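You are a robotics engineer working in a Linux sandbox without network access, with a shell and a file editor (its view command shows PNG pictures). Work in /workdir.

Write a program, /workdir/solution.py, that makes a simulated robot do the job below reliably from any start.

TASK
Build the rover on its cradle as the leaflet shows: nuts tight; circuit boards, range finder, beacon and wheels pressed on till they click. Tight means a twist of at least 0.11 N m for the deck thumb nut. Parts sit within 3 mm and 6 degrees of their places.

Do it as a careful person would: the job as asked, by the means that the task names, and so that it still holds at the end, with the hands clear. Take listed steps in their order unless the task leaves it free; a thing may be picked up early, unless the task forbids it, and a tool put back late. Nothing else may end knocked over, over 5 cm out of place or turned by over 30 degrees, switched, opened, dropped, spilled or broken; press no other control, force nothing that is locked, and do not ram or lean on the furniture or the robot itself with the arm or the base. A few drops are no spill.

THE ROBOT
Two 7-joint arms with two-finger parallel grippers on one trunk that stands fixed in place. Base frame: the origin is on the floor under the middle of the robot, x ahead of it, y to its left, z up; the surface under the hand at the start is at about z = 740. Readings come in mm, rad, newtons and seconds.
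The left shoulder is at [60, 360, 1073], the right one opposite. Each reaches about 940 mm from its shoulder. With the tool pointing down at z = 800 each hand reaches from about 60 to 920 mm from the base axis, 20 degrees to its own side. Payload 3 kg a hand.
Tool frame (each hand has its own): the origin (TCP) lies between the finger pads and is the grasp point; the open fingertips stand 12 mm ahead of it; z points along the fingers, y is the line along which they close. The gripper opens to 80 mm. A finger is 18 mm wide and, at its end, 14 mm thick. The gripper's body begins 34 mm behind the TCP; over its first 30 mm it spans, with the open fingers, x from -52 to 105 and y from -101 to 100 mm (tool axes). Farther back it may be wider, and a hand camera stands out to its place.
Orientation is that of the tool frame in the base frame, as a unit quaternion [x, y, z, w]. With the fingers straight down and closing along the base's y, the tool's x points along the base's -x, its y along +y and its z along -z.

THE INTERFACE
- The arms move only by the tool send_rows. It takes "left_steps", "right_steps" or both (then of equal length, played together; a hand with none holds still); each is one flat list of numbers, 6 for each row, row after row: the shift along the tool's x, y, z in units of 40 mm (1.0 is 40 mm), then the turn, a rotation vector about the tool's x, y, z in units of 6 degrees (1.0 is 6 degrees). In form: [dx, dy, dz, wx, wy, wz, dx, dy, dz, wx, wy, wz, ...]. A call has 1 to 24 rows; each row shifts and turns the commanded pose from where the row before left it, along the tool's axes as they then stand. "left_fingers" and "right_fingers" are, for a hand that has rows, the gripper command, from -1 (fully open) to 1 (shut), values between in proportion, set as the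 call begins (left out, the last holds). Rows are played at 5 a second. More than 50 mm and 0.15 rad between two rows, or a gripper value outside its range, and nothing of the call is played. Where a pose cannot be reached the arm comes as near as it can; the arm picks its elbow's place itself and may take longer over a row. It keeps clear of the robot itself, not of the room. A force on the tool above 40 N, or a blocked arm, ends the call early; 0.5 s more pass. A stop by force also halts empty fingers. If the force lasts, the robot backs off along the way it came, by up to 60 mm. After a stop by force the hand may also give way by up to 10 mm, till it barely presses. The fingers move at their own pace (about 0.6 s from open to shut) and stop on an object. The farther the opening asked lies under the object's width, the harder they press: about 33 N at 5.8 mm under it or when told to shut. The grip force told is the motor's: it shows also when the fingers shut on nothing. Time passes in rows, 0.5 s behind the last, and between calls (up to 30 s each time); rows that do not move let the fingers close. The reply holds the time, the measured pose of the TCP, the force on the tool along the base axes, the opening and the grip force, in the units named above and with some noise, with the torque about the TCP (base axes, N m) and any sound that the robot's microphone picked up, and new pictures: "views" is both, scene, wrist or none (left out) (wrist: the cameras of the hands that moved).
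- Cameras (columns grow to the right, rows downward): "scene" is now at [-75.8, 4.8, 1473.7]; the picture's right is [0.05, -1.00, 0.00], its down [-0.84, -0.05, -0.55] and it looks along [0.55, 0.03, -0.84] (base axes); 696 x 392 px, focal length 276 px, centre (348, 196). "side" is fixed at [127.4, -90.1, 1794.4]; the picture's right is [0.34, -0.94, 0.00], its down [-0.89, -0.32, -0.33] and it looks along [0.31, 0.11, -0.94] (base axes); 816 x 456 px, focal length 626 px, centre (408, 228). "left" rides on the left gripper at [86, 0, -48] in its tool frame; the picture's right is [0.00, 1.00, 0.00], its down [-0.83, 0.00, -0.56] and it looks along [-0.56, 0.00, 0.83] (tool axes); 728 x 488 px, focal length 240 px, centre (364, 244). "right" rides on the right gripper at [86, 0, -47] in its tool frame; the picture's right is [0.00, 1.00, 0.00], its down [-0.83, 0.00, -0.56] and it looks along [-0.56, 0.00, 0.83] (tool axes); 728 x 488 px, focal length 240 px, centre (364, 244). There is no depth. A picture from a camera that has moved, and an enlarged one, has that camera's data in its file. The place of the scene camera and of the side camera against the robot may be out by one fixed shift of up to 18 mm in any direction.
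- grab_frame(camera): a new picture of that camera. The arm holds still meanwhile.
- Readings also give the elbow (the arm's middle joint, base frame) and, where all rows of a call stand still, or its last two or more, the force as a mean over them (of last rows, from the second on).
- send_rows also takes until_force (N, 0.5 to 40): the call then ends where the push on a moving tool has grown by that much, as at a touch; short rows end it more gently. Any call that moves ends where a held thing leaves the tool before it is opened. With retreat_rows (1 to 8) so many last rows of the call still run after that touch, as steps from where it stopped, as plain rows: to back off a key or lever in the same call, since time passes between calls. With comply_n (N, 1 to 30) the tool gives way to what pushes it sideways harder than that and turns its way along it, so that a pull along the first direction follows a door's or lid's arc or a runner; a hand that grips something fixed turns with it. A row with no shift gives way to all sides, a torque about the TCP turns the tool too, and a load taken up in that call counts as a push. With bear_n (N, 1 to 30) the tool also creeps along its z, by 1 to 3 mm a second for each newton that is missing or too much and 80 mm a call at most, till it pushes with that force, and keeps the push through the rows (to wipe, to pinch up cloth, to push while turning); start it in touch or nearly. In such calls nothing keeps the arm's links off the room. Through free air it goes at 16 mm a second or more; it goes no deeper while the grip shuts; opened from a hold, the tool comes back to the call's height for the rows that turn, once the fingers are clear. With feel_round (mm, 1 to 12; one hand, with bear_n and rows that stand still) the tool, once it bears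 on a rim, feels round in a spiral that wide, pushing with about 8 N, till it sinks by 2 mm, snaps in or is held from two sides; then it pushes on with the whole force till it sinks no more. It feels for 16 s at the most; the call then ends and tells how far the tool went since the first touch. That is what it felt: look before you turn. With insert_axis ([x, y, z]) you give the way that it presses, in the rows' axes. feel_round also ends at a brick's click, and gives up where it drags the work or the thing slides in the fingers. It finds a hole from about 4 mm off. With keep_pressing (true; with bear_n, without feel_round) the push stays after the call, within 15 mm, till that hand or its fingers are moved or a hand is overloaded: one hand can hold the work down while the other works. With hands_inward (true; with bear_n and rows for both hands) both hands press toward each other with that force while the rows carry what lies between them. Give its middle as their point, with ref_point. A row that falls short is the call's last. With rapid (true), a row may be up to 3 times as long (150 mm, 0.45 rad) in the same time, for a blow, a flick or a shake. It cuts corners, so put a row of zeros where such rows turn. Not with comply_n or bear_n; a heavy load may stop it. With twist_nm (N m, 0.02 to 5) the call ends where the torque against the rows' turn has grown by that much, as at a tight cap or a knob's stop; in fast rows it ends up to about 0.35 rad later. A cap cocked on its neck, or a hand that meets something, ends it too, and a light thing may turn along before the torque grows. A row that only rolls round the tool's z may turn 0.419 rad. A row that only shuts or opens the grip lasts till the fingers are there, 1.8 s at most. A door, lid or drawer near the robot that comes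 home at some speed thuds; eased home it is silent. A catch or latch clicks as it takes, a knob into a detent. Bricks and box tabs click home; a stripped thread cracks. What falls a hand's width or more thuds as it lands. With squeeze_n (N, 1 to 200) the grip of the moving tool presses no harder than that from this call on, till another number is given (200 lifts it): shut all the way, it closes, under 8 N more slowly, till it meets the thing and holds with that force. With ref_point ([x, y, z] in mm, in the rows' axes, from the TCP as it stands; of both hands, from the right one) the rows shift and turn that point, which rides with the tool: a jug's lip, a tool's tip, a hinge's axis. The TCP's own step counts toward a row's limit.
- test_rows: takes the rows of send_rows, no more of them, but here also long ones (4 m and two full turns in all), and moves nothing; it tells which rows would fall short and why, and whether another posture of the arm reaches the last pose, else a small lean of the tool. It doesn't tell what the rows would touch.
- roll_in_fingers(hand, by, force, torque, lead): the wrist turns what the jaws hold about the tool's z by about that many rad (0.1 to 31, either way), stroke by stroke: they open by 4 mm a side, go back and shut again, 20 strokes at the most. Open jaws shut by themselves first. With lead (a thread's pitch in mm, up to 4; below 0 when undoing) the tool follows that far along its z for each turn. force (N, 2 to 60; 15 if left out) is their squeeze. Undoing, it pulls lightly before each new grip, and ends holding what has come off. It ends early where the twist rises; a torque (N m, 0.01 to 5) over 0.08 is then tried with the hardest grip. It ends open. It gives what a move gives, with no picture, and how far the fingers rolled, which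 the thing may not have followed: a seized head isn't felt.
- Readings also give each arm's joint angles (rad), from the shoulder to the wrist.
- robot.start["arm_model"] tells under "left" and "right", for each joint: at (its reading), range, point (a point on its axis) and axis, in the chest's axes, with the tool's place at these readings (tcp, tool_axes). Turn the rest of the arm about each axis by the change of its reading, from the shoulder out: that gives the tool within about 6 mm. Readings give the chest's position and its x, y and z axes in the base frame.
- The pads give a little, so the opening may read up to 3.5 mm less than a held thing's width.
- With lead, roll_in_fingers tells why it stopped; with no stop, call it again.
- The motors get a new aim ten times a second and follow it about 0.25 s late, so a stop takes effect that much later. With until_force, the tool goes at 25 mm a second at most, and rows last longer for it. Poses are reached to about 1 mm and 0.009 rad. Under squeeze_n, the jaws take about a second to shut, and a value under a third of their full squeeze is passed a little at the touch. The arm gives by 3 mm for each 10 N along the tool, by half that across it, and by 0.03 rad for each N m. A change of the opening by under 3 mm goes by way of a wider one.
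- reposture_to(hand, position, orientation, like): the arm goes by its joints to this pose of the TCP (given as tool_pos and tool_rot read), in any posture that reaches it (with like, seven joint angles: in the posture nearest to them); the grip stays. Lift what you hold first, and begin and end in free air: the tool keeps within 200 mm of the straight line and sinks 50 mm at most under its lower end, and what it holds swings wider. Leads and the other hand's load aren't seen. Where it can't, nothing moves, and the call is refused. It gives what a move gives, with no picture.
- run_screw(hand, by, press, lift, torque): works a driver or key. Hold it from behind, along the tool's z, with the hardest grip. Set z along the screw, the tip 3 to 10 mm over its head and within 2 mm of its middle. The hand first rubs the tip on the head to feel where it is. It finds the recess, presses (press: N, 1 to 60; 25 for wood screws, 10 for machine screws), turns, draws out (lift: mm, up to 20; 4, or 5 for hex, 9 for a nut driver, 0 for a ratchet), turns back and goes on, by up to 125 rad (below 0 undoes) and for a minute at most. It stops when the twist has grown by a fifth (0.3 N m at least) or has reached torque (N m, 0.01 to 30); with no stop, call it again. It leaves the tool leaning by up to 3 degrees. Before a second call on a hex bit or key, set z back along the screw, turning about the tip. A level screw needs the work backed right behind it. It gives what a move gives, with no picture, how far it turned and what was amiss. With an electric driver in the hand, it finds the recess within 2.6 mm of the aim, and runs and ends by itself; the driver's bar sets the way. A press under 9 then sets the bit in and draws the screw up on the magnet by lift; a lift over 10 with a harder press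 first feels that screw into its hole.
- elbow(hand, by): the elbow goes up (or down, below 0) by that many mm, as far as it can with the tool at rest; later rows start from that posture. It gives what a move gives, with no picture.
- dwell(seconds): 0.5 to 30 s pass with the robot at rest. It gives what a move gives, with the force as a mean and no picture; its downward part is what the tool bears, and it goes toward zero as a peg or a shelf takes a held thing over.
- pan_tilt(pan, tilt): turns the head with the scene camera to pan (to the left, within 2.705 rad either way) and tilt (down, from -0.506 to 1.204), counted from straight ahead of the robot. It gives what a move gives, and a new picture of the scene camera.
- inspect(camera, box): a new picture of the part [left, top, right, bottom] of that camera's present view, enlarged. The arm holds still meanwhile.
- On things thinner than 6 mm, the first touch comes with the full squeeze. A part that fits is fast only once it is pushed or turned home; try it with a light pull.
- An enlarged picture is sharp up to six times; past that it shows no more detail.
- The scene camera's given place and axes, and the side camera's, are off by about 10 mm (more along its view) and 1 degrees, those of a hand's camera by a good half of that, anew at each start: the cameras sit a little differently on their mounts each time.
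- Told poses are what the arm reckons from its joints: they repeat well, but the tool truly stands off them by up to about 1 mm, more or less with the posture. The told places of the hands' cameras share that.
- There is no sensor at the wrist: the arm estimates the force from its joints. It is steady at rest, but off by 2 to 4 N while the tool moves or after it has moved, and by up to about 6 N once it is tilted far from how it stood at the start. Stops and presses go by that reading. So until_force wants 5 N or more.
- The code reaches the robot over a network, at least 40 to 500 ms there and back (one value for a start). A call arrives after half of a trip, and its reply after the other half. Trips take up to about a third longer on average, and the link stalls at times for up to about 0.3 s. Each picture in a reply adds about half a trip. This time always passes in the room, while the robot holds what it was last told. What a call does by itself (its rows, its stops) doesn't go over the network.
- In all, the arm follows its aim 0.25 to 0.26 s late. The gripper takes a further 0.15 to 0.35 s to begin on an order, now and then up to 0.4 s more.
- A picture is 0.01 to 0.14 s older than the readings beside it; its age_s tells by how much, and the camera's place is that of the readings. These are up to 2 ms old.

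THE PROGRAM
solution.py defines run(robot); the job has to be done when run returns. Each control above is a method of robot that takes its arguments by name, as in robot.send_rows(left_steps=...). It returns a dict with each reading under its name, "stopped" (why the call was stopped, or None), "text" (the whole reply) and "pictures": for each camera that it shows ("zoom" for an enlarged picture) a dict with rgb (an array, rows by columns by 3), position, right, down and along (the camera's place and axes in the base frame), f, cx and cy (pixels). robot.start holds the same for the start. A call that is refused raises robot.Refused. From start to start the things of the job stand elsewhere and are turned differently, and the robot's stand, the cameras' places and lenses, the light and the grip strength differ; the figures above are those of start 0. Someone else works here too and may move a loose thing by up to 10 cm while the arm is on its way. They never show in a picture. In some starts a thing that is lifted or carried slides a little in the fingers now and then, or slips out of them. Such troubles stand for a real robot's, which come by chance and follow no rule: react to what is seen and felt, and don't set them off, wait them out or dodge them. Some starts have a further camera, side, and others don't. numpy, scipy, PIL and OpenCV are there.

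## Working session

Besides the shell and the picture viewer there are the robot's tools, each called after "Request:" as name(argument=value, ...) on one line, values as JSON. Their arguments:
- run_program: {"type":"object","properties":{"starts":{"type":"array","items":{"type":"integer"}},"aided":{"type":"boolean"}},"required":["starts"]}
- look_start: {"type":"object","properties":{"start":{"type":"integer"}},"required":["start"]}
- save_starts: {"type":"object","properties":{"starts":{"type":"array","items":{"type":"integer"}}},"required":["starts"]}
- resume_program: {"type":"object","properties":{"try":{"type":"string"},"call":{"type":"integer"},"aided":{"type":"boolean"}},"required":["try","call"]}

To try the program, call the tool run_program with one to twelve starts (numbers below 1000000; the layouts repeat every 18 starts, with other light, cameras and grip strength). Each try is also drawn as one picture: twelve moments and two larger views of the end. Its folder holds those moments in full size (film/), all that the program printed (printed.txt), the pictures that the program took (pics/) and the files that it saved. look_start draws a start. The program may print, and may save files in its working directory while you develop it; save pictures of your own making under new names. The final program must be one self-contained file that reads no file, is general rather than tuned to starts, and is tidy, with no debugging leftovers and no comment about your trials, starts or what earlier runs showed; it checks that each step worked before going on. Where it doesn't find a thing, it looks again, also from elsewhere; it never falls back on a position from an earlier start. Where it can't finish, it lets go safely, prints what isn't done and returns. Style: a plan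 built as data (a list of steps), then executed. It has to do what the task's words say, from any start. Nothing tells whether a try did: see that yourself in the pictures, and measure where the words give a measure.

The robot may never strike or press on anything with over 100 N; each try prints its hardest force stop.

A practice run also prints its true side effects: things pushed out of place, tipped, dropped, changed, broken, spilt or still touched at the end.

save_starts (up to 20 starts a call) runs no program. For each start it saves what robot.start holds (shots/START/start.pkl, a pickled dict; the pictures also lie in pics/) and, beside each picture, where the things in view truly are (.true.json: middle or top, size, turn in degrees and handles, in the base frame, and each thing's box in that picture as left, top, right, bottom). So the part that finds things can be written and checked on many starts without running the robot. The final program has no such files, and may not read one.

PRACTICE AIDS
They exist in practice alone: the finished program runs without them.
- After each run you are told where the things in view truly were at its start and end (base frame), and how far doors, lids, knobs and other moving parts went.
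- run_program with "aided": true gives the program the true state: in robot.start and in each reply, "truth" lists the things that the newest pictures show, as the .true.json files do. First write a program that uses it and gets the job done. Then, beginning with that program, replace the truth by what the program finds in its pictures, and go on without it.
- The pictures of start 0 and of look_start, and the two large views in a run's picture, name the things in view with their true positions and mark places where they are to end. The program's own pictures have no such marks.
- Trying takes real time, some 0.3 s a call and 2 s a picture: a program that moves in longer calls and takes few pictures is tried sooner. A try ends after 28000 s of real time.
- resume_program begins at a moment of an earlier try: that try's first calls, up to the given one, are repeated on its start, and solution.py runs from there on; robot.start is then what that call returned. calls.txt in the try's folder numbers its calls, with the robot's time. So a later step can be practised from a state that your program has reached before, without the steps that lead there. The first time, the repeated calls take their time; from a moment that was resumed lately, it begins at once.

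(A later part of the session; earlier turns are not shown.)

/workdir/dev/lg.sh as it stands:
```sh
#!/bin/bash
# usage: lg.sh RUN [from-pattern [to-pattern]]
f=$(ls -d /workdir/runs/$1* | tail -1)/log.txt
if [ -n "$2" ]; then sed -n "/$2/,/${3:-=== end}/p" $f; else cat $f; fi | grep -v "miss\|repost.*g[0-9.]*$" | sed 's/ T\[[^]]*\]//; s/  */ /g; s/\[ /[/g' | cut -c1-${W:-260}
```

```bash
cd /workdir; W=230 dev/lg.sh 018_start129 "=== right wheel" | head -60
```

```text
=== right wheel after call 423 real 4127s cpu 90s
 plan right wheel direct=True c=0.5 w=59 take [740.85 -152.71 779.71] [180. 4.2 -89.5] leave [728.95 -71.49 789.38] [179.9 4.1 -88.9] q=[0.4 0.92 0. 1.42 0.09 0.79 -1.26] 0.1s
#426 1454s send_r r 1 {'right_fingers': -0.65} -> [740.7, -152.5, 889.1] F[0.5, -1.4, -1.1] w65.9 g0.1
 spot wheel v[427] | 0.56 [739.12 -151.71 778.24] [90. -0.6 0.3]
 plan right wheel direct=True c=0.3 w=59 take [739.14 -156.12 779.56] [180. 5.1 -89.6] leave [728.95 -71.49 789.38] [179.9 4.1 -88.9] q=[0.4 0.92 0. 1.42 0.09 0.79 -1.26] 0.1s
#428 1456s send_r r 3 -> [740.1, -156.3, 820.8] F[0.2, 0.6, -0.8] w65.9 g0.0
 refit wheel v[427, 429] s=0.43 d=[0.03 -0.16 2.27] [-0.2 -1.4 -0. ]
#430 1458s send_r r 1 -> [739.0, -155.4, 803.6] F[-0.1, -1.0, -0.1] w65.9 g0.0
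#431 1460s send_r r 1 {'until_force': 8} -> [738.5, -156.9, 782.0] F[0.6, -0.6, -0.1] w65.9 g0.1
#432 1462s send_r r 1 {'right_fingers': 1.0} -> [738.3, -157.3, 781.5] F[0.3, 0.2, -0.2] w59.1 g27.8
#433 1464s send_r r 3 -> [738.4, -157.5, 841.2] F[0.1, 0.2, -2.3] w59.1 g28.0
#435 1466s send_r l 1 {'left_fingers': 0.38} -> [400.7, 399.9, 1180.1] F[1.0, 1.6, 0.2] w24.9 g0.0 STOP<row 1 (right hand): the held thing left the tool>
#437 1471s send_r l 2 -> [697.3, 296.8, 770.2] F[-0.2, 1.3, 1.3] w24.9 g0.1
#438 1474s send_r l 9 {'until_force': 6} -> [698.2, 296.0, 760.2] F[0.7, 1.7, 2.1] w24.9 g0.1 STOP<row 8 (left hand): the force on the tool changed by as much as was asked>
#439 1476s send_r l 5 {'bear_n': 20, 'insert_axis': [-0.0, 0.0, 1.0], 'keep_pressing': True} -> [698.3, 296.1, 760.1] F[-8.7, 2.6, 19.9] w24.9 g0.0
#440 1477s send_r r 1 -> [729.6, -85.4, 824.1] F[-0.5, -0.2, 0.2] w0.0 g21.8
 !! TROUBLE the part has slipped out
#441 1479s send_r l 5 -> [698.0, 296.4, 856.2] F[0.8, 0.0, -0.6] w24.9 g0.1
#442 1480s send_r r 2 -> [729.4, -85.1, 864.5] F[0.1, -0.7, -0.8] w0.0 g21.4
 spot wheel v[443] | 0.48 [726.46 -76.01 777.56] [90. -1.3 -0.9]
 plan right wheel direct=True c=2.0 w=59 take [726.39 -80.78 779.47] [180. -15. 89.1] leave [728.96 -72.01 789.29] [-179.9 -14.1 91. ] q=[0.37 0.9 0. 1.47 0.35 0.72 1.66] 0.3s
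#446 1491s send_r r 1 {'right_fingers': -0.65} -> [726.9, -80.5, 889.1] F[-0.6, 0.0, -1.6] w66.1 g0.1
 spot wheel v[447] | 0.48 [726.99 -74.5 778.71] [89.7 0.9 -0.8]
 plan right wheel direct=True c=1.7 w=59 take [726.92 -79.18 779.5 ] [-180. -14.8 89.2] leave [728.96 -72.01 789.29] [-179.9 -14.1 91. ] q=[0.37 0.9 0. 1.47 0.35 0.72 1.66] 0.3s
#448 1494s send_r r 3 -> [726.0, -79.8, 820.3] F[-0.9, -0.8, 0.2] w66.1 g0.0
 refit wheel v[447, 449] s=0.55 d=[-0.07 0.25 2.21] [0.4 3.5 0.1]
#450 1496s send_r r 1 -> [726.8, -78.9, 803.4] F[-0.4, 0.1, 0.0] w66.1 g0.1
#451 1498s send_r r 1 {'until_force': 8} -> [727.6, -79.2, 781.0] F[-0.2, 0.5, 0.9] w66.1 g0.1
#452 1500s send_r r 1 {'right_fingers': 1.0} -> [727.6, -78.8, 781.2] F[0.6, 0.6, 0.1] w59.1 g27.6
#453 1501s send_r r 3 -> [727.2, -78.9, 842.0] F[0.6, 0.3, -1.8] w59.1 g27.8
#457 1509s send_r l 2 -> [698.2, 295.8, 770.1] F[0.8, 1.0, 0.7] w24.9 g0.0
#458 1511s send_r l 9 {'until_force': 6} -> [698.4, 296.2, 760.4] F[1.0, 0.7, 1.8] w24.9 g0.1 STOP<row 9 (left hand): the force on the tool changed by as much as was asked>
#459 1513s send_r l 5 {'bear_n': 20, 'insert_axis': [0.0, 0.0, 1.0], 'keep_pressing': True} -> [698.5, 296.2, 760.3] F[-7.8, 1.9, 20.0] w24.9 g0.0
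#460 1514s send_r r 1 -> [729.6, -85.3, 824.2] F[0.0, 0.3, -1.3] w59.1 g27.8
 refit wheel v[461] s=0.56 d=[0.05 -0.64 -0.46] [-0.2 -0.2 0.4]
 refit wheel v[461] s=0.56 d=[0.05 -0.67 -0.48] [-0.2 -0.4 0.4]
 rover v[461] s=0.51 d=[0.43 2.64 1.14] [0.7 -0.1 -0.1] at [677.08 -1.35 775.67] [0.2 -0.1 0.5]
 refit right motor v[461] s=0.64 d=[-0.34 -0.3 0.04] [-0. -0. -0.1]
#462 1517s send_r r 2 -> [728.8, -83.5, 789.8] F[-1.1, -0.2, 0.2] w59.1 g27.9
 refit wheel v[463] s=0.50 d=[-0.05 0.11 -0.06] [0.2 0. 0.1]
 refit wheel v[463] s=0.50 d=[-0.05 0.15 -0.16] [0.4 -1.8 0.1]
 rover v[461, 463] s=0.51 d=[0.12 -0.11 -0.2 ] [-0. -0.1 -0.1] at [677.2 -1.46 775.47] [0.2 -0.2 0.5]
 refit right motor v[461, 463] s=0.63 d=[-0.12 0.03 -0. ] [0. 0. -0.]
#464 1520s send_r r 1 -> [729.2, -82.1, 789.5] F[0.2, -0.3, -0.5] w59.1 g27.5
#465 1522s send_r r 8 {'until_force': 8} -> [729.3, -68.1, 790.8] F[-0.1, -5.7, 2.2] w59.1 g27.8 heard: snap KEY heard
#466 1524s send_r r 1 {'right_fingers': -0.6} -> [729.1, -68.3, 790.8] F[-0.1, -0.3, -0.8] w64.0 g0.1
#467 1526s send_r r 2 -> [729.4, -65.8, 833.8] F[0.0, -0.7, -0.5] w64.0 g0.1
#468 1528s send_r l 5 -> [698.4, 296.2, 857.2] F[0.8, 2.9, 0.4] w24.9 g0.0
#469 1529s send_r r 2 -> [729.8, -65.6, 865.2] F[0.0, 0.0, -1.6] w64.0 g0.0
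 SEATED [0. 0. 0.] [0. -0. 0.]
=== end real 4336s cpu 95s
```

```bash
cd /workdir; W=230 dev/lg.sh 018_start122 "=== front right spacer" "=== deck" | head -120
```

```text
=== front right spacer after call 148 real 550s cpu 45s
 plan left spacer direct=True c=0.4 w=12 take [544.85 218.42 760.91] [180. 0. 79.7] leave [604.6 -189.79 796.77] [179.9 -0.1 45.5] q=[0.79 1.1 -0. 1.05 -0. 0.99 -1.56] 0.7s
#151 242s send_r l 1 {'left_fingers': 0.52} -> [544.6, 218.4, 870.6] F[-0.7, 0.2, 1.3] w18.6 g0.2
 spot spacer v[152] | 0.53 [543.95 219.76 750.22] [0.1 0. -1.2]
 plan left spacer direct=True c=0.1 w=12 take [543.96 219.75 760.91] [180. 0. 77.5] leave [604.6 -189.79 796.77] [179.9 -0.1 45.5] q=[0.79 1.1 -0. 1.05 -0. 0.99 -1.56] 0.4s
#153 244s send_r l 3 -> [544.0, 220.2, 802.0] F[1.0, -0.5, -0.5] w18.6 g0.2
 refit spacer v[152, 154] s=0.57 d=[0.04 0.09 0.47] [0.2 0.1 -0.2]
#155 246s send_r l 1 -> [544.3, 219.2, 783.1] F[-0.7, -1.6, 0.5] w18.6 g0.1
#156 247s send_r l 1 {'until_force': 8} -> [544.1, 219.4, 761.5] F[-0.6, 0.9, -0.4] w18.6 g0.0
#157 249s send_r l 1 {'left_fingers': 1.0} -> [543.6, 219.6, 761.0] F[-0.1, -2.3, 0.4] w11.0 g32.8
#158 250s send_r l 3 -> [543.8, 220.4, 820.9] F[0.5, 0.2, 1.4] w11.0 g32.8
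#160 254s send_r l 1 -> [604.7, -190.3, 868.0] F[1.2, -0.4, 0.3] w11.0 g33.4
 refit spacer v[161] s=0.51 d=[0.4 0.57 0.58] [0.3 0.1 0.1]
 refit spacer v[161] s=0.52 d=[0.46 0.64 0.63] [0.5 0.1 0.6]
 rover v[161] s=0.62 d=[-0.72 -1.76 -1.35] [0.2 -0.2 -0. ] at [679.6 -150.91 773.61] [0.2 -0.3 0.5]
 refit chassis v[161] s=0.69 d=[-0.02 -0.16 0.03] [-0. -0.2 -0.2]
#162 256s send_r l 2 -> [602.8, -192.6, 831.1] F[-2.0, -1.5, 0.4] w11.0 g33.0
 refit spacer v[163] s=0.52 d=[-0.03 -0.05 -0.02] [-0.1 -0. 0.3]
 refit spacer v[163] s=0.54 d=[0.05 0.03 0.05] [0.1 0. 1.1]
 rover v[161, 163] s=0.62 d=[0.15 -0.06 -0.15] [-0.1 0.1 0. ] at [679.73 -151.13 773.49] [0.1 -0.3 0.3]
 refit chassis v[161, 163] s=0.67 d=[-0.01 -0.06 0. ] [0.1 -0. -0. ]
#164 258s send_r l 1 -> [602.6, -192.3, 829.5] F[-0.9, -1.2, 0.3] w11.0 g32.9
#165 260s send_r l 20 {'until_force': 8} -> [603.3, -193.3, 828.0] F[0.0, -0.6, 1.9] w11.0 g32.5 STOP<row 5 (left hand): the force on the tool changed by as much as was asked>
 short 34.02 off [0.33 -0.85 -0. ] [-0.1 -0.2 0.3]
#166 266s send_r l 5 {'bear_n': 10, 'insert_axis': [0.0, -0.01, 1.0], 'feel_round': 3} -> [604.8, -189.5, 797.2] F[-0.5, 1.6, 1.5] w10.8 g33.2 the left tool went since the first touch: [1.5, 3.5, -31.0] STOP<row 5 (left hand): it 
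 short 3.21 off [1.63 2.87 0.02] [0.1 0. 0.4]
#167 269s send_r l 9 -> [604.4, -189.6, 830.8] F[-1.3, -0.3, -0.9] w10.8 g33.2
#168 270s send_r l 2 -> [602.7, -192.6, 864.4] F[-0.7, -0.3, -1.6] w10.8 g32.9
 refit spacer v[169] s=0.51 d=[0.04 -0. 0.05] [-0.1 -0.3 -0. ]
 refit spacer v[169] s=0.53 d=[0.09 0.06 0.09] [0.1 -0.4 0.6]
 rover v[169] s=0.63 d=[-0.41 0.52 -0.63] [-0. 0. -0.5] at [679.31 -150.67 772.86] [0.1 -0.3 -0.2]
 refit chassis v[169] s=0.66 d=[-0.02 0.11 -0.03] [0. -0.1 0.1]
#170 272s send_r l 2 -> [602.2, -191.1, 832.3] F[-0.1, -0.6, 2.0] w10.8 g33.2
 refit spacer v[171] s=0.53 d=[-0. -0.05 -0.02] [0.1 0. 0. ]
 refit spacer v[171] s=0.55 d=[0.06 0.04 0.04] [0.2 -0.1 0.9]
 rover v[169, 171] s=0.60 d=[0.34 0.01 0.56] [-0.1 0.1 -0.1] at [679.62 -150.55 773.39] [0.1 -0.3 -0.2]
 refit chassis v[169, 171] s=0.62 d=[0.01 0.07 -0.03] [0. 0. 0.1]
#172 274s send_r l 1 -> [603.2, -191.2, 829.2] F[0.2, 0.3, 2.4] w10.8 g32.6
#173 275s send_r l 20 {'until_force': 8} -> [603.8, -191.7, 828.1] F[0.7, -0.4, 1.9] w10.8 g33.2 STOP<row 5 (left hand): the force on the tool changed by as much as was asked>
 short 34.09 off [1.11 -0.66 0.01] [-0.3 0.2 0.4]
#174 280s send_r l 5 {'bear_n': 10, 'insert_axis': [0.01, -0.0, 1.0], 'feel_round': 3} -> [603.6, -190.3, 796.9] F[-0.6, 0.1, 1.9] w10.8 g32.7 the left tool went since the first touch: [-0.7, 0.0, -29.5] STOP<row 5 (left hand): it
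 short 2.89 off [0.77 0.69 0.01] [-0. 0.2 -0. ]
#175 282s send_r l 9 -> [603.6, -190.1, 831.0] F[-0.9, 0.6, 0.4] w10.8 g33.0
#176 284s send_r l 2 -> [602.9, -190.7, 864.7] F[-1.1, -1.1, 0.4] w10.8 g32.8
 refit spacer v[177] s=0.51 d=[0.09 0.03 0.07] [-0. -0.2 0. ]
 refit spacer v[177] s=0.52 d=[0.12 0.1 0.1 ] [0.1 -0.5 0.5]
 rover v[177] s=0.62 d=[-0.92 -0.21 -0.5 ] [-0.1 -0.1 -0.2] at [678.71 -150.69 772.86] [-0.1 -0.3 -0.4]
 refit chassis v[177] s=0.71 d=[0.03 -0.18 0.02] [0.1 -0.1 -0.1]
#178 286s send_r l 2 -> [601.8, -191.7, 831.9] F[-0.4, 0.6, 0.0] w10.8 g33.3
 refit spacer v[179] s=0.52 d=[-0.03 0.02 -0.01] [0. -0. 0.]
 refit spacer v[179] s=0.53 d=[0.02 0.08 0.03] [0.2 -0.2 0.6]
 rover v[177, 179] s=0.54 d=[0.45 -0.5 0.36] [0.3 0.2 -0.1] at [679.19 -151.38 773.23] [0.3 -0.2 -0.5]
 refit chassis v[177, 179] s=0.57 d=[-0.01 0.04 -0.02] [-0. -0. 0.]
#180 287s send_r l 1 -> [601.2, -191.6, 828.1] F[0.0, -1.1, 0.4] w10.8 g32.7
#181 289s send_r l 19 {'until_force': 8} -> [602.2, -191.8, 827.8] F[-0.1, -0.3, 1.4] w10.8 g33.2 STOP<row 5 (left hand): the force on the tool changed by as much as was asked>
 short 34.05 off [0.18 -0.15 0. ] [-0.2 -0.1 -0. ]
#182 294s send_r l 5 {'bear_n': 10, 'insert_axis': [0.01, -0.0, 1.0], 'feel_round': 3} -> [603.5, -190.4, 797.1] F[-0.7, 1.0, 3.1] w10.8 g32.8 the left tool went since the first touch: [1.3, 1.7, -31.0] STOP<row 5 (left hand): it 
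 short 3.34 off [1.38 1.09 0.01] [-0.3 -0. 0.1]
#183 297s send_r l 9 -> [603.4, -190.6, 829.5] F[-1.2, -0.4, -0.2] w10.8 g32.9
#184 298s send_r l 2 -> [601.8, -191.7, 864.4] F[-0.1, 2.3, -1.2] w10.8 g32.9
 refit spacer v[185] s=0.51 d=[0.07 -0.01 0.08] [-0.1 -0.2 0.1]
 refit spacer v[185] s=0.52 d=[0.13 0.02 0.11] [0.3 -0.3 0.7]
 rover v[185] s=0.64 d=[-0.59 0.65 -1.19] [-0.2 -0.1 0.2] at [678.58 -150.68 772.02] [0.1 -0.3 -0.3]
 refit chassis v[185] s=0.69 d=[0.11 -0.03 0.01] [0.1 0. -0. ]
#186 300s send_r l 2 -> [601.7, -191.4, 831.0] F[-0.9, 1.1, 0.5] w10.8 g33.0
 refit spacer v[187] s=0.53 d=[-0.03 -0.03 -0.02] [-0. -0.1 0.1]
 refit spacer v[187] s=0.54 d=[0.01 0.01 0. ] [0.3 -0.2 0.9]
 rover v[185, 187] s=0.54 d=[-0.07 -1.06 0.03] [-0.1 0.2 -0.1] at [678.62 -151.77 772.06] [0.1 -0. -0.4]
 refit chassis v[185, 187] s=0.50 d=[0.08 0.36 0. ] [0. 0.1 0.1]
#188 302s send_r l 1 -> [601.9, -191.9, 828.6] F[0.0, 0.6, 0.5] w10.8 g32.4
#189 304s send_r l 20 {'until_force': 8} -> [602.5, -192.6, 828.1] F[-1.2, 0.0, 1.0] w10.8 g32.8 STOP<row 4 (left hand): the force on the tool changed by as much as was asked>
 short 35.20 off [0.61 -0.73 -0. ] [-0. 0.1 0. ]
#190 309s send_r l 5 {'bear_n': 10, 'insert_axis': [0.02, 0.0, 1.0], 'feel_round': 3} -> [603.5, -190.9, 796.8] F[0.5, -0.2, 1.3] w10.6 g33.6 the left tool went since the first touch: [0.9, 1.8, -31.0] STOP<row 5 (left hand): it s
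 short 3.89 off [1.62 0.87 0.01] [-0.4 -0.1 -0. ]
#191 311s send_r l 9 -> [603.8, -191.1, 830.1] F[1.0, 0.6, 0.4] w10.6 g32.6
 !! TROUBLE the part does not go in
#192 312s send_r l 2 -> [603.2, -190.9, 862.0] F[0.5, -0.1, 1.8] w10.6 g33.1
#194 317s send_r l 2 -> [543.7, 218.3, 780.3] F[-1.3, 0.0, -0.2] w10.6 g33.2
 refit spacer v[195] s=0.44 d=[0.08 0.39 0.23] [0.1 0.2 -0.1]
 refit spacer v[195] s=0.51 d=[0.07 0.39 0.23] [0.8 0.1 -0.4]
#196 321s send_r l 13 {'until_force': 6} -> [543.6, 218.4, 761.0] F[0.5, 0.1, 1.6] w10.6 g33.1 STOP<row 12 (left hand): the force on the tool changed by as much as was asked>
#197 322s send_r l 1 {'left_fingers': 0.57} -> [543.6, 218.3, 761.0] F[0.4, 0.2, 2.0] w16.7 g0.1
#198 323s send_r l 2 -> [543.5, 218.2, 806.3] F[-1.5, -1.6, -1.6] w16.7 g0.1
 plan right spacer direct=True c=1.2 w=12 take [543.81 219.73 762.29] [180. 0. -87.6] leave [602.49 -191.06 793.97] [179.9 0.1 -120.3] q=[0.3 0.53 0. 2.14 0.01 0.48 -0.75] 1.1s
#201 333s send_r r 8 {'right_fingers': 0.52} -> [543.3, 219.7, 872.3] F[0.8, 0.3, 1.1] w18.6 g0.0
 spot spacer v[202] | 0.42 [542.7 219.92 748.25] [0.1 0.1 0.5]
 plan right spacer direct=True c=0.8 w=12 take [542.88 218.35 762.47] [180. 0. -89.5] leave [602.49 -191.06 793.97] [179.9 0.1 -120.3] q=[0.3 0.53 0. 2.14 0.01 0.48 -0.75] 0.7s
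#203 336s send_r r 3 -> [543.5, 218.2, 802.6] F[0.0, -1.3, 0.8] w18.6 g0.0
 refit spacer v[202, 204] s=0.61 d=[0.08 0.17 -0.57] [0.2 0.1 -0.7]
#205 337s send_r r 1 -> [542.6, 219.1, 783.9] F[0.1, -1.8, 1.9] w18.6 g0.1
#206 339s send_r r 1 {'until_force': 8} -> [542.6, 218.6, 761.7] F[1.1, -2.1, 2.3] w18.6 g0.0
#207 340s send_r r 1 {'right_fingers': 1.0} -> [543.5, 218.3, 761.7] F[0.2, -0.4, 0.9] w11.0 g32.8
#208 342s send_r r 3 -> [542.8, 217.5, 821.6] F[0.7, -0.7, 1.6] w11.0 g33.0
#210 345s send_r r 1 -> [601.9, -191.3, 864.0] F[0.8, -1.3, 1.5] w11.0 g32.7
 refit spacer v[211] s=0.44 d=[-0.42 -0.45 -0.23] [-0.1 0.5 0. ]
 refit spacer v[211] s=0.45 d=[-0.4 -0.43 -0.26] [-0.4 0.9 -0.1]
 rover v[211] s=0.54 d=[0.89 2.26 1.85] [-0. -0.2 0.4] at [679.59 -149.14 773.91] [0.2 -0.1 0.1]
 refit chassis v[211] s=0.59 d=[0.04 -0.04 0.04] [-0.1 0.1 0.1]
#212 348s send_r r 2 -> [603.8, -188.6, 833.7] F[0.2, -1.7, 1.9] w11.0 g33.4
 refit spacer v[213] s=0.47 d=[0.06 -0.22 0.09] [-0.1 -0.3 -0.1]
 refit spacer v[213] s=0.48 d=[0.06 -0.23 0.09] [-0.4 -0. -0.7]
 rover v[211, 213] s=0.54 d=[0.12 0.09 0.16] [0.1 -0. -0. ] at [679.76 -149.09 774.11] [0.1 -0.1 0.2]
 refit chassis v[211, 213] s=0.56 d=[-0.08 -0.12 0.09] [-0.2 0.1 0.1]
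#214 350s send_r r 1 -> [605.0, -189.2, 832.1] F[-0.3, -0.4, 1.3] w11.0 g33.1
#215 352s send_r r 20 {'until_force': 8} -> [605.4, -189.2, 828.9] F[0.8, -1.5, 1.1] w11.0 g32.6 STOP<row 5 (right hand): the force on the tool changed by as much as was asked>
 short 32.75 off [1.35 -0.12 -0. ] [0. 0.2 -0. ]
#216 356s send_r r 5 {'bear_n': 10, 'insert_axis': [0.0, 0.0, 1.0], 'feel_round': 3} -> [603.6, -190.1, 797.9] F[0.2, -1.9, 2.0] w10.8 g33.1 the right tool went since the first touch: [-0.6, -0.3, -29.7] STOP<row 5 (right hand): i
 short 1.75 off [-0.45 -1.02 0. ] [0.2 -0.1 -0. ]
#217 357s send_r r 1 {'right_fingers': 0.57} -> [603.6, -190.1, 797.9] F[0.8, -2.1, 2.1] w16.9 g0.1
#218 358s send_r r 2 -> [602.7, -190.3, 842.1] F[0.1, 0.1, 0.7] w16.9 g0.2
 rover v[219] s=0.56 d=[0.24 -0.03 -0.85] [-0.1 -0.3 -0.2] at [679.92 -149.24 773.35] [-0.2 -0.3 0. ]
 refit chassis v[219] s=0.54 d=[-0. -0.04 -0.02] [-0.2 -0.1 -0. ]
 refit spacer v[219] s=0.57 d=[-0.3 -0.37 1.36] [0.1 0.5 -0.5]
#220 360s send_r r 1 -> [603.1, -190.3, 864.3] F[1.5, -2.0, 0.1] w16.9 g0.1
 SEATED [-0.3 -0.37 1.36] [0.1 0.5 -0. ]
=== deck after call 220 real 871s cpu 54s
```

```bash
cd /workdir; grep "short\|TROUBLE" <(dev/lg.sh 018_start135 "=== front right spacer" "=== deck") | head; echo; W=210 dev/lg.sh 018_start123 "=== range finder" "=== left wheel" | grep -v "refit\|spot \(deck\|wheel\|shield\|battery\|controller\|motor\|beacon\|nut\|spacer\)" | head -150
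```

```text
 short 33.65 off [0.19 -0.31 -0. ] [0.1 -0.1 0.1]
 short 2.84 off [1.43 1.13 0. ] [0.4 0.2 -0.1]
 short 2.58 off [0.7 0.69 0.01] [-0.2 0.1 0.5]
 short 2.58 off [0.9 0.29 0.01] [-0.3 0. 0.5]
 short 3.15 off [1.33 0.87 0.01] [-0.3 -0.1 0.1]
 short 2.94 off [2.73 0.77 0.02] [0. 0.6 -0.2]
 short 34.33 off [-0.05 -0.52 -0. ] [0.1 0.2 0.2]
 short 3.11 off [1.16 1.44 0.01] [-0.2 0.1 0.1]
 !! TROUBLE the part does not go in
 short 1.51 off [-0.5 -0.43 0. ] [-0.1 0.1 0. ]

=== range finder after call 410 real 3875s cpu 100s
 plan right finder direct=False c=1.3 w=48 take [351.79 -9.86 764.62] [-179.9 -4.2 -34.1] leave [569.89 -256.26 772.96] [-180. 0. -90.] q=[0.2 0.49 -0. 2.3 -0. 0.35 -1.37] 0.5s
#412 1274s send_r r 1 {'right_fingers': -0.38} -> [351.4, -10.3, 874.8] F[0.4, -0.3, -0.7] w55.0 g0.1
 spot finder v[413] | 0.53 [374.71 -23.25 749.34] [-39. -89.6 5. ]
 plan right finder direct=False c=1.1 w=48 take [352.66 -8.31 764.66] [179.8 -4.8 -34. ] leave [569.89 -256.26 772.96] [-180. 0. -90.] q=[0.2 0.49 -0. 2.3 -0. 0.35 -1.37] 0.5s
#414 1276s send_r r 3 -> [353.4, -7.6, 804.4] F[0.2, 0.0, -1.0] w55.0 g0.0
#416 1278s send_r r 1 -> [352.6, -8.6, 787.2] F[1.0, -0.5, -0.1] w55.0 g0.1
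#417 1279s send_r r 1 {'until_force': 8} -> [352.6, -8.8, 765.0] F[1.4, 0.2, -0.3] w55.0 g0.1
#418 1281s send_r r 1 {'right_fingers': 1.0} -> [352.6, -8.6, 765.1] F[1.4, 0.1, -0.1] w47.0 g29.4
#419 1282s send_r r 3 -> [352.6, -8.4, 825.1] F[0.2, -1.4, -1.2] w47.0 g29.9
#422 1287s send_r r 2 -> [569.9, -256.9, 793.3] F[0.5, 0.8, 0.1] w47.0 g29.3
#424 1291s send_r r 13 {'until_force': 6} -> [569.3, -257.5, 773.2] F[-0.7, -0.2, -0.8] w47.0 g29.4 STOP<row 12 (right hand): the force on the tool changed by as much as was asked>
#425 1293s send_r r 1 {'right_fingers': -0.32} -> [569.3, -257.5, 773.2] F[-0.5, 0.2, -0.5] w53.0 g0.1
#426 1294s send_r r 2 -> [569.1, -257.3, 818.0] F[0.7, 0.5, -0.9] w53.0 g0.0
 plan left finder direct=True c=5.3 w=48 take [569.26 -245.58 776.11] [179.7 39.8 89.5] leave [530.67 -0.63 838. ] [-179.9 -45. -180. ] q=[0.53 0.87 0. 1.37 0.36 1.62 0.41] 0.3s
#429 1302s send_r l 8 {'left_fingers': -0.38} -> [569.0, -245.3, 886.0] F[-2.6, -1.1, 1.6] w55.5 g0.0
 spot finder v[430] | 0.25 [569.49 -231.36 757.41] [-109.2 -89.7 -160.7]
 plan right finder direct=False c=3.2 w=48 take [569.54 -254.96 765.57] [180. -49.6 -90.1] leave [649.94 -299.14 774.89] [-180. 40. -90.] q=[-0.04 0.69 0. 1.92 1. 0.87 -2.41] 0.7s
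#433 1312s send_r r 8 {'right_fingers': -0.38} -> [569.9, -254.7, 875.7] F[2.4, -1.8, -2.1] w55.0 g0.0
 spot finder v[434] | 0.54 [569.55 -281.8 757.34] [-8.7 -88.8 -81.4]
 plan right finder direct=False c=2.9 w=48 take [569.64 -253.66 765.58] [179.9 -49.5 -90.1] leave [649.94 -299.14 774.89] [-180. 40. -90.] q=[-0.04 0.69 0. 1.92 1. 0.87 -2.41] 0.7s
#435 1314s send_r r 3 -> [569.4, -253.5, 805.9] F[1.8, -1.2, -3.4] w55.0 g0.0
#437 1316s send_r r 1 -> [570.2, -254.1, 788.8] F[1.5, -1.7, -1.3] w55.0 g0.1
#438 1318s send_r r 1 {'until_force': 8} -> [569.4, -253.9, 765.4] F[0.9, -1.7, -1.1] w55.0 g0.0
#439 1319s send_r r 1 {'right_fingers': 1.0} -> [569.4, -253.4, 765.5] F[1.0, -1.6, -1.9] w47.5 g29.9
#440 1320s send_r r 3 -> [569.2, -253.2, 825.6] F[2.4, -1.3, -3.3] w47.5 g29.9
#442 1325s send_r r 2 -> [649.1, -297.9, 795.3] F[-0.8, 1.2, -0.7] w47.5 g30.0
#444 1329s send_r r 13 {'until_force': 6} -> [650.2, -299.6, 775.4] F[0.5, 0.4, -2.0] w47.5 g30.0 STOP<row 13 (right hand): the force on the tool changed by as much as was asked>
#445 1330s send_r r 1 {'right_fingers': -0.32} -> [650.2, -299.4, 775.3] F[0.9, 0.7, -1.8] w52.5 g0.0
#446 1331s send_r r 2 -> [650.0, -299.5, 819.7] F[-0.6, 3.5, -1.1] w52.5 g0.0
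 plan right finder direct=True c=0.5 w=48 take [650.16 -297.17 775.59] [-180. 0. -90.] leave [519.35 -0.65 829.69] [180. 0. 0.1] q=[0.66 0.48 -0. 2.09 -0. 0.57 -2.48] 0.1s
#448 1336s send_r r 8 {'right_fingers': -0.38} -> [649.9, -296.7, 885.6] F[1.8, 1.0, -0.2] w54.8 g0.0
 spot finder v[449] | 0.34 [650.76 -291.45 745.41] [-0. -0.1 -89.6]
 plan right finder direct=True c=0.2 w=48 take [650.79 -297.43 775.59] [180. 0. -89.6] leave [519.35 -0.65 829.69] [180. 0. 0.1] q=[0.66 0.48 -0. 2.09 -0. 0.57 -2.48] 0.1s
#450 1338s send_r r 3 -> [651.2, -298.0, 816.0] F[1.5, 1.0, -0.9] w54.8 g0.0
#452 1340s send_r r 1 -> [650.8, -297.8, 798.2] F[-0.2, -0.5, -0.9] w54.8 g0.0
#453 1341s send_r r 1 {'until_force': 8} -> [650.7, -298.0, 775.4] F[0.2, -0.5, -0.4] w54.8 g0.0
#454 1343s send_r r 1 {'right_fingers': 1.0} -> [650.7, -298.2, 775.0] F[0.4, -0.7, -0.4] w47.5 g31.0
#455 1345s send_r r 3 -> [650.6, -298.3, 835.0] F[0.8, -0.3, -1.3] w0.0 g23.6 STOP<row 3 (right hand): the held thing left the tool>
 !! TROUBLE stopped in row 3 (right hand): the held thing left the tool; the commanded pose is now the measured one
#456 1346s send_r r 2 -> [650.7, -298.1, 864.9] F[1.3, 0.4, -1.8] w0.0 g23.0
 spot finder v[457] | 0.56 [644.79 -291.43 755.55] [33.2 -89.6 -143.5]
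 plan right finder direct=False c=2.8 w=48 take [655.97 -261.15 770.09] [-179.7 -44.6 -110.6] leave [578.63 -290.38 778.96] [180. 45. -45.] q=[-0.03 0.73 0. 1.81 0.53 1.27 -2.73] 0.5s
#459 1350s send_r r 1 {'right_fingers': -0.38} -> [655.4, -261.2, 879.9] F[1.7, -2.0, -1.8] w55.0 g0.1
 spot finder v[460] | 0.54 [644.98 -293.39 756.77] [6.2 -88.2 -116.4]
 plan right finder direct=False c=3.2 w=48 take [657.91 -257.95 774.38] [-179.6 -48.3 -110.5] leave [586.18 -281.64 784.85] [180. 40. -0.] q=[0.12 0.79 -0. 1.64 0.08 1.41 -3.06] 0.5s
#461 1353s send_r r 3 -> [658.5, -257.8, 815.8] F[1.2, -3.2, -2.2] w55.0 g0.1
#463 1354s send_r r 1 -> [657.5, -258.2, 795.6] F[1.9, -3.0, -2.5] w55.0 g0.0
#464 1356s send_r r 1 {'until_force': 8} -> [657.5, -258.0, 774.3] F[0.8, -0.7, -1.4] w55.0 g0.1
#465 1357s send_r r 1 {'right_fingers': 1.0} -> [657.6, -257.4, 774.2] F[0.7, -1.1, -0.4] w47.2 g30.6
#466 1358s send_r r 3 -> [657.1, -257.7, 833.4] F[1.1, -1.2, -2.7] w47.2 g29.9
#468 1364s send_r r 2 -> [586.1, -282.2, 805.7] F[0.2, -0.1, -0.7] w47.2 g30.3
#470 1368s send_r r 14 {'until_force': 6} -> [586.7, -282.2, 784.4] F[2.4, -0.6, -0.8] w47.2 g30.1 STOP<row 14 (right hand): the force on the tool changed by as much as was asked>
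#471 1370s send_r r 1 {'right_fingers': -0.32} -> [586.7, -282.3, 784.4] F[2.0, -0.9, -1.0] w53.2 g0.1
#472 1371s send_r r 2 -> [586.4, -281.6, 829.3] F[2.7, 0.2, -0.7] w53.2 g0.0
 plan right finder direct=True c=0.6 w=48 take [575.57 -282.03 775.59] [-180. 0. -179.9] leave [519.35 -0.65 829.69] [-180. -0. -179.9] q=[0.66 0.48 -0. 2.09 -0. 0.57 0.66] 0.1s
#474 1378s send_r r 8 {'right_fingers': -0.38} -> [575.9, -282.2, 886.0] F[-0.1, -0.3, 0.4] w55.2 g0.1
 spot finder v[475] | 0.37 [578.05 -281.24 753.94] [-147.1 89.5 -146.8]
 plan right finder direct=True c=1.9 w=42 take [614.03 -281.02 769.51] [179.7 35.4 0.1] leave [498.53 -0.67 836.59] [179.9 -55. 0.1] q=[0.79 0.42 -0. 2.27 -2. 0.7 -0.5 ] 0.2s
#477 1386s send_r r 1 {'right_fingers': -0.23} -> [614.3, -280.3, 879.3] F[1.7, 0.6, -0.4] w49.2 g0.1
 spot finder v[478] | 0.36 [577.28 -282.08 753.26] [-10.7 89. -10.5]
 plan right finder direct=True c=1.6 w=42 take [613.51 -281.66 769.94] [180. 34. 0.1] leave [498.53 -0.67 836.59] [179.9 -55. 0.1] q=[0.79 0.42 -0. 2.27 -2. 0.7 -0.5 ] 0.2s
#479 1388s send_r r 3 -> [613.0, -281.7, 810.2] F[1.5, -0.3, -0.7] w49.2 g0.0
#481 1390s send_r r 1 -> [614.3, -281.7, 791.6] F[1.9, 0.1, -0.3] w49.2 g0.1
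#482 1392s send_r r 1 {'until_force': 8} -> [612.8, -281.4, 768.8] F[1.2, -0.7, -0.4] w49.2 g0.0
#483 1393s send_r r 1 {'right_fingers': 1.0} -> [612.9, -281.5, 769.6] F[1.0, 0.0, -0.6] w40.8 g30.0
#484 1394s send_r r 3 -> [612.7, -281.1, 828.9] F[2.3, 0.3, -0.2] w40.8 g30.4
#487 1400s send_r r 1 -> [497.7, -0.2, 883.2] F[1.1, 0.9, -4.0] w40.2 g29.9
 rover v[488] s=0.45 d=[-0.19 0.59 0.41] [-0.3 0.2 0.2] at [578.21 -1.01 775.01] [-0.4 0.3 0.6]
#489 1402s send_r r 2 -> [498.7, -0.2, 851.8] F[1.0, 0.9, -3.5] w40.2 g29.7
 rover v[488, 490] s=0.42 d=[0.01 -0. -0.22] [-0.1 0.1 -0. ] at [578.22 -1.01 774.79] [-0.6 0.3 0.5]
#491 1405s send_r r 1 -> [498.8, 1.1, 849.6] F[0.2, 0.4, -2.4] w40.2 g30.3
#492 1406s send_r r 8 {'until_force': 8} -> [497.7, 0.8, 845.9] F[0.2, 0.8, -2.8] w40.2 g29.9 STOP<row 6 (right hand): the force on the tool changed by as much as was asked>
#493 1413s send_r r 5 {'bear_n': 16, 'insert_axis': [-0.79, -0.0, 0.62], 'feel_round': 3} -> [498.3, 3.3, 838.6] F[-0.8, 0.8, -0.1] w40.2 g30.2 the right tool went since the first touch: [0.0, 2.3, -6.9] STOP<r
 short 1.17 off [0.02 3.05 -0.47] [0.8 -1.6 0.4]
#494 1415s send_r r 6 {'until_force': 25} -> [498.3, 3.4, 838.2] F[-1.0, -2.5, 12.9] w40.2 g30.2
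 short 0.92 off [0.03 3.15 -0.62] [0.8 -2.1 0.3]
#495 1416s send_r r 4 -> [498.1, 3.3, 844.7] F[0.0, -0.3, -2.8] w40.2 g30.3
#496 1417s send_r r 2 -> [498.3, 0.3, 884.8] F[-0.1, 1.2, -3.7] w40.2 g29.8
 rover v[497] s=0.44 d=[-0.29 0.47 0.43] [0.1 -0.2 0.2] at [577.92 -0.54 775.21] [-0.5 0.2 0.7]
#498 1420s send_r r 2 -> [498.4, 0.3, 851.6] F[0.7, 0.4, -3.8] w40.2 g30.0
 rover v[497, 499] s=0.40 d=[-0.09 -0.15 -0.22] [-0.1 0.1 -0.1] at [577.83 -0.69 774.99] [-0.6 0.3 0.6]
#500 1422s send_r r 1 -> [499.0, -1.1, 849.0] F[-0.5, 0.9, -2.2] w40.2 g30.6
#501 1424s send_r r 7 {'until_force': 8} -> [498.8, -0.3, 844.7] F[0.4, 1.0, -2.0] w40.2 g29.7 STOP<row 7 (right hand): the force on the tool changed by as much as was asked>
#502 1429s send_r r 5 {'bear_n': 16, 'insert_axis': [-0.8, 0.01, 0.6], 'feel_round': 3} -> [498.1, 2.9, 838.4] F[-0.8, 1.1, -1.8] w40.2 g29.7 the right tool went since the first touch: [-1.2, 3.1, -6.2] STOP<ro
 short 0.36 off [-0.23 3.38 -0.32] [1. -1.1 0. ]
#503 1430s send_r r 6 {'until_force': 25} -> [498.1, 3.0, 838.0] F[-2.2, -2.5, 11.2] w40.2 g29.9
 short 0.07 off [-0.23 3.48 -0.43] [1.1 -1.5 -0.3]
#504 1432s send_r r 4 -> [499.3, 2.8, 844.8] F[0.5, 0.0, -4.3] w40.2 g30.3
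#505 1433s send_r r 2 -> [497.6, -0.3, 884.3] F[0.7, 0.1, -2.4] w40.2 g29.7
 rover v[506] s=0.43 d=[0.09 -0.16 -0.12] [0.4 -0.1 -0. ] at [577.93 -0.85 774.87] [-0.2 0.2 0.6]
#507 1435s send_r r 2 -> [498.5, 0.2, 852.2] F[-0.1, 1.0, -2.7] w40.2 g30.1
 rover v[506, 508] s=0.41 d=[0.04 0.04 -0. ] [0.3 -0. -0. ] at [577.96 -0.81 774.87] [0. 0.2 0.6]
#509 1438s send_r r 1 -> [498.5, -2.3, 849.1] F[-0.1, -0.1, -3.3] w40.2 g30.2
#510 1439s send_r r 7 {'until_force': 8} -> [498.6, -0.7, 844.6] F[-0.5, 1.2, -2.2] w40.2 g30.1 STOP<row 6 (right hand): the force on the tool changed by as much as was asked>
#511 1444s send_r r 5 {'bear_n': 16, 'insert_axis': [-0.8, 0.01, 0.6], 'feel_round': 3} -> [498.1, 2.5, 838.3] F[-1.4, -0.8, -0.6] w40.2 g30.3 the right tool went since the first touch: [-0.6, 3.2, -6.1] STOP<r
 short 0.35 off [-0.31 3.75 -0.21] [1.3 -0.7 -0.1]
#512 1446s send_r r 7 {'until_force': 25} -> [497.9, 2.7, 837.8] F[-2.7, -3.9, 12.6] w40.2 g30.2
 short -0.04 off [-0.51 3.95 -0.32] [1.3 -1.2 -0.2]
#513 1448s send_r r 4 -> [498.3, 2.4, 844.7] F[0.3, 1.4, -3.1] w40.2 g29.8
#514 1449s send_r r 2 -> [498.1, -1.5, 884.8] F[1.0, 1.9, -2.7] w40.2 g30.1
 rover v[515] s=0.44 d=[0.12 0.08 0.08] [-0.4 -0. 0.1] at [578.08 -0.73 774.96] [-0.4 0.1 0.7]
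#516 1451s send_r r 2 -> [498.8, -0.3, 851.5] F[0.8, 2.2, -2.1] w40.2 g29.5
 rover v[515, 517] s=0.41 d=[0.01 0.02 0.03] [-0.1 0. 0. ] at [578.09 -0.71 774.99] [-0.5 0.2 0.7]
#518 1454s send_r r 1 -> [498.8, -0.6, 849.6] F[0.6, 1.5, -3.2] w40.2 g29.7
#519 1456s send_r r 8 {'until_force': 8} -> [499.1, -0.3, 844.6] F[0.4, 0.5, -1.8] w40.2 g30.0 STOP<row 7 (right hand): the force on the tool changed by as much as was asked>
#520 1461s send_r r 5 {'bear_n': 16, 'insert_axis': [-0.8, 0.01, 0.6], 'feel_round': 3} -> [498.1, 2.6, 838.4] F[0.0, 0.4, -0.3] w40.2 g30.1 the right tool went since the first touch: [-1.2, 3.1, -6.2] STOP<row
 short 0.26 off [-0.46 3.42 -0.23] [1.5 -0.7 -0.3]
#521 1462s send_r r 6 {'until_force': 25} -> [498.1, 2.8, 837.9] F[-2.2, -3.3, 13.0] w40.2 g29.5
 short -0.12 off [-0.46 3.63 -0.34] [1.8 -1.1 -0.4]
#522 1464s send_r r 4 -> [498.5, 2.8, 845.3] F[-1.6, 0.2, -3.7] w40.2 g29.6
 !! TROUBLE the part does not go in
#523 1464s send_r r 1 -> [498.6, 2.4, 864.8] F[0.6, 1.6, -4.0] w40.2 g29.9
#527 1472s send_r r 2 -> [614.7, -281.9, 789.6] F[1.5, -1.0, -0.5] w40.2 g29.7
#529 1476s send_r r 13 {'until_force': 6} -> [614.5, -281.7, 769.2] F[2.1, -0.1, -0.1] w40.2 g30.3 STOP<row 13 (right hand): the force on the tool changed by as much as was asked>
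#530 1478s send_r r 1 {'right_fingers': -0.18} -> [613.7, -282.7, 769.7] F[1.7, -0.7, 0.8] w47.2 g0.0
#531 1479s send_r r 2 -> [613.9, -282.3, 814.8] F[1.9, -1.6, 0.0] w47.2 g0.0
 plan right finder direct=True c=1.5 w=42 take [613.73 -281.31 770.51] [179.9 33.5 0.3] leave [498.34 -0.44 837.08] [179.3 -54.8 1.4] q=[0.79 0.42 -0. 2.27 -2.01 0.69 -0.51] 0.2s
#533 1482s send_r r 8 {'right_fingers': -0.23} -> [614.0, -281.3, 881.2] F[0.6, 0.1, -1.6] w49.2 g0.1
 spot finder v[534] | 0.37 [577.41 -287.16 753.32] [-8.5 89.1 1.3]
 plan right finder direct=True c=2.1 w=42 take [612.54 -281.07 770.21] [179.8 34.2 9.7] leave [498.34 -0.44 837.08] [179.3 -54.8 1.4] q=[0.79 0.42 -0. 2.27 -2.01 0.69 -0.51] 0.2s
#535 1484s send_r r 3 -> [612.3, -280.8, 809.4] F[2.0, -1.1, 0.3] w49.2 g0.0
#537 1486s send_r r 1 -> [614.2, -280.9, 792.4] F[1.6, -1.2, -0.2] w49.2 g0.0
#538 1488s send_r r 1 {'until_force': 8} -> [613.1, -281.2, 769.0] F[1.6, -0.5, 1.0] w49.2 g0.0
#539 1489s send_r r 1 {'right_fingers': 1.0} -> [612.9, -281.2, 769.4] F[-0.1, -0.9, 1.4] w40.8 g29.7
#540 1490s send_r r 3 -> [612.5, -280.0, 828.9] F[1.6, 0.3, -0.8] w30.8 g0.1
#541 1492s repost r -> [613.2, -281.1, 850.6] F[1.4, -0.3, 0.7] w0.0 g21.6 STOP<stopped (right hand): the held thing left the tool>
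 !! TROUBLE stopped (right hand): the held thing left the tool; the commanded pose is now the measured one
#542 1492s send_r r 1 -> [613.1, -280.5, 862.7] F[1.2, -1.0, -1.8] w0.0 g20.8
 spot finder v[543] | 0.37 [578.5 -292.28 753.32] [-10.3 89.3 9. ]
#546 1502s send_r l 1 {'left_fingers': -1.0} -> [545.9, 288.1, 1071.1] F[-1.4, 0.6, -0.5] w80.0 g0.1
#554 1511s send_r r 1 {'right_fingers': -1.0} -> [550.8, -290.5, 1071.3] F[0.4, 0.4, -0.9] w80.0 g0.1
 rover v[547, 555] s=0.40 d=[-0.54 -2.25 0.53] [0.5 -0.2 -0.1] at [577.55 -2.96 775.52] [0. -0. 0.6]
 spot finder v[548, 549] | 0.35 [579.01 -292.53 754.92] [-161.9 89.4 -142.7]
 plan right finder direct=True c=3.9 w=42 take [613.01 -280.62 770.01] [179.8 35.6 19.1] leave [497.63 -3.07 837.4 ] [-179.9 -54.9 0.6] q=[0.79 0.41 -0. 2.28 -2.02 0.69 -0.5 ] 0.2s
#561 1530s send_r r 1 {'right_fingers': -0.23} -> [612.7, -280.1, 880.2] F[2.1, 0.2, -0.9] w49.0 g0.1
 spot finder v[562] | 0.37 [578.4 -292.53 753.24] [-5.5 89. 13.8]
 plan right finder direct=True c=2.9 w=42 take [612.98 -280.36 772.08] [179.9 34.1 19.3] leave [495.99 -3.09 838.55] [-179.9 -54.9 0.6] q=[0.79 0.41 -0. 2.29 -2.02 0.69 -0.5 ] 0.2s
#563 1532s send_r r 3 -> [613.1, -280.5, 812.4] F[0.9, -0.8, -0.7] w49.0 g0.0
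#565 1534s send_r r 1 -> [614.5, -280.0, 793.4] F[2.1, -1.0, -1.1] w49.0 g0.1
#566 1535s send_r r 1 {'until_force': 8} -> [613.6, -279.8, 770.8] F[2.4, -0.3, 0.3] w49.0 g0.0
#567 1537s send_r r 1 {'right_fingers': 1.0} -> [613.6, -279.8, 770.7] F[2.0, -0.4, 0.5] w40.5 g29.8
#568 1538s send_r r 3 -> [613.4, -279.3, 830.6] F[0.9, -1.5, -0.3] w40.5 g30.4
#571 1544s send_r r 1 -> [496.3, -3.2, 885.6] F[0.1, -0.2, -2.6] w40.5 g30.2
 rover v[572] s=0.46 d=[0.49 2.18 -0.27] [-0.4 0.2 0.1] at [578.04 -0.79 775.25] [-0.4 0.2 0.7]
#573 1547s send_r r 2 -> [497.0, -1.0, 852.1] F[0.7, 0.9, -4.5] w40.5 g30.7
 rover v[572, 574] s=0.42 d=[-0.12 0.09 -0.14] [-0. 0.1 -0. ] at [577.92 -0.69 775.12] [-0.4 0.3 0.7]
#575 1549s send_r r 1 -> [497.8, -0.5, 848.9] F[0.3, 0.9, -4.0] w40.5 g29.7
#576 1551s send_r r 7 {'until_force': 8} -> [496.6, -0.6, 838.0] F[-1.5, -0.8, 1.2] w40.5 g30.3 heard: snap KEY heard
#577 1553s send_r r 1 {'right_fingers': -0.18} -> [496.6, -0.6, 838.0] F[-0.9, 0.6, -2.6] w46.5 g0.0
```

```bash
cd /workdir; W=210 dev/lg.sh 018_start123 "^#484" "^#503" | grep "refit"; W=210 dev/lg.sh 018_start123 "^#568" "^#577" | grep "refit"; cat dev/ov.py; grep -n "FINDER\|DECK" -A7 src/c_parts.py | head -70
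```

```text
 refit finder v[488] s=0.43 d=[0.84 -0.33 -1.11] [-0.1 -1.3 0.1]
 refit finder v[488] s=0.45 d=[0.91 -0.52 -1.25] [-0.6 -1.5 0.1]
 refit deck v[488] s=0.74 d=[-0.05 0.01 -0.04] [-0. 0. 0.1]
 refit finder v[490] s=0.41 d=[0.8 0.05 0.47] [0.1 -1.1 0. ]
 refit finder v[490] s=0.46 d=[0.9 -0.04 0.45] [-0.1 -1.3 0.1]
 refit deck v[488, 490] s=0.72 d=[-0. 0.01 -0.04] [0. 0. 0.1]
 refit finder v[497] s=0.45 d=[-1.05 0.39 -0.04] [-0.4 0.7 -0.1]
 refit finder v[497] s=0.49 d=[-0.99 -0.2 0.21] [-1.6 0.6 -0.1]
 refit deck v[497] s=0.74 d=[-0.04 0.01 -0.02] [-0. 0. 0.1]
 refit finder v[499] s=0.45 d=[-0.01 0.02 -0.54] [-0. 0.1 -0.1]
 refit finder v[499] s=0.48 d=[-0.01 -0.63 -0.19] [-1.3 -0. -0.1]
 refit deck v[497, 499] s=0.69 d=[-0.01 0.05 -0.02] [-0. -0. 0.1]
 refit finder v[572] s=0.55 d=[-0.24 -0.1 -0.36] [-0.2 0.5 -0.1]
 refit finder v[572] s=0.55 d=[-0.28 -0.19 -0.4 ] [-0.4 0.6 -0.1]
 refit deck v[572] s=0.74 d=[0. -0.03 -0.02] [-0. 0. 0.]
 refit finder v[574] s=0.52 d=[-0.09 -0.01 0.05] [0. 0.1 -0.1]
 refit finder v[574] s=0.53 d=[-0.14 -0.09 -0.02] [-0.1 0.2 -0.1]
 refit deck v[572, 574] s=0.67 d=[-0.08 -0.03 -0.07] [0. -0. 0.]
# usage: ov.py RUN n1 n2 ... [-r raw] [-g gain] [-s scale] [-c cols] -> v/ov.png
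exec(open('/workdir/dev/dlib.py').read())
import argparse
ap=argparse.ArgumentParser(); ap.add_argument('run'); ap.add_argument('ns',nargs='+'); ap.add_argument('-r',action='store_true'); ap.add_argument('-g',type=float,default=1.5); ap.add_argument('-s',type=float,default=1.0); ap.add_argument('-c',type=int,default=2); ap.add_argument('-o',default='v/ov.png')
A=ap.parse_args()
def rundir(r): return sorted(glob.glob(f'/workdir/runs/{r}*'))[-1]
K=dict(KINDS,chassis=FRAME); ims=[]
for n in A.ns:
    r=A.run
    if ':' in n: r,n=n.split(':')
    p=f'{rundir(r)}/my/{int(n):04d}'; d=loadpic(p); v=View(d,d['tool'],d['mount'],d['opening'])
    dr=pickle.load(open(p+'.fit','rb')) if os.path.exists(p+'.fit') else {}
    img=(255*(v.rgb[...,::-1]/255.)**(1/A.g)).astype(np.uint8)
    if not A.r:
        items=[(K[k].shape,T) for k,T in dr.values()]
        for it in items+v.hand[1:]:
            v.hiders=[x for x in v.hand+items if x is not it]; img=draw(v,[it],img)
    cv2.putText(img,str(n),(4,16),0,.6,(255,255,255)); ims.append(cv2.resize(img,None,fx=A.s,fy=A.s,interpolation=cv2.INTER_AREA) if A.s!=1 else img)
h,w=max(i.shape[0] for i in ims),max(i.shape[1] for i in ims); c=min(A.c,len(ims)); out=np.zeros((h*-(-len(ims)//c),w*c,3),np.uint8)
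for k,i in enumerate(ims): out[k//c*h:k//c*h+i.shape[0],k%c*w:k%c*w+i.shape[1]]=i
cv2.imwrite(A.o,out)
51:DECK = Shape(
52-    [block("orange", (-88, 88), (-53, 53), (0, 3), radius=6.3),
53-     block("black", (-24, 24), (-18, 18), (3, 13)),
54-     rod("black", (66, 0), [(3, 8), (11, 8)]),
55-     block("black", (-74, -58), (-8, 8), (3, 11))]
56-    + [rod("hole", post, [(2.9, 2.75), (3.02, 2.75)], sides=12) for post in POSTS])
57-
58-NUT = Shape([
--
77:FINDER = Shape(
78-    [block("blue", (-4, 4), (-4, 4), (0, 7)),
79-     block("blue", (-8, 8), (-10.8, 10.8), (7, 11)),
80-     block("blue", (4, 8), (-24, 24), (11, 41), axis=0, radius=0.6, bevel=0.5),
81-     block("black", (1, 2.5), (-22.6, 22.6), (18.8, 39.3))]
82-    + [rod("metal", (13 * s, 29), [(-11, 8), (1, 8)], axis=0) for s in SIDES]
83-    + [rod("black", (13 * s, 29), [(-11.05, 6.3), (-10, 6.3)], axis=0, sides=16) for s in SIDES])
84-
```

```bash
cd /workdir; python3 dev/ov.py 018_start123 488 490 572 574
```

```text
(no output)
```

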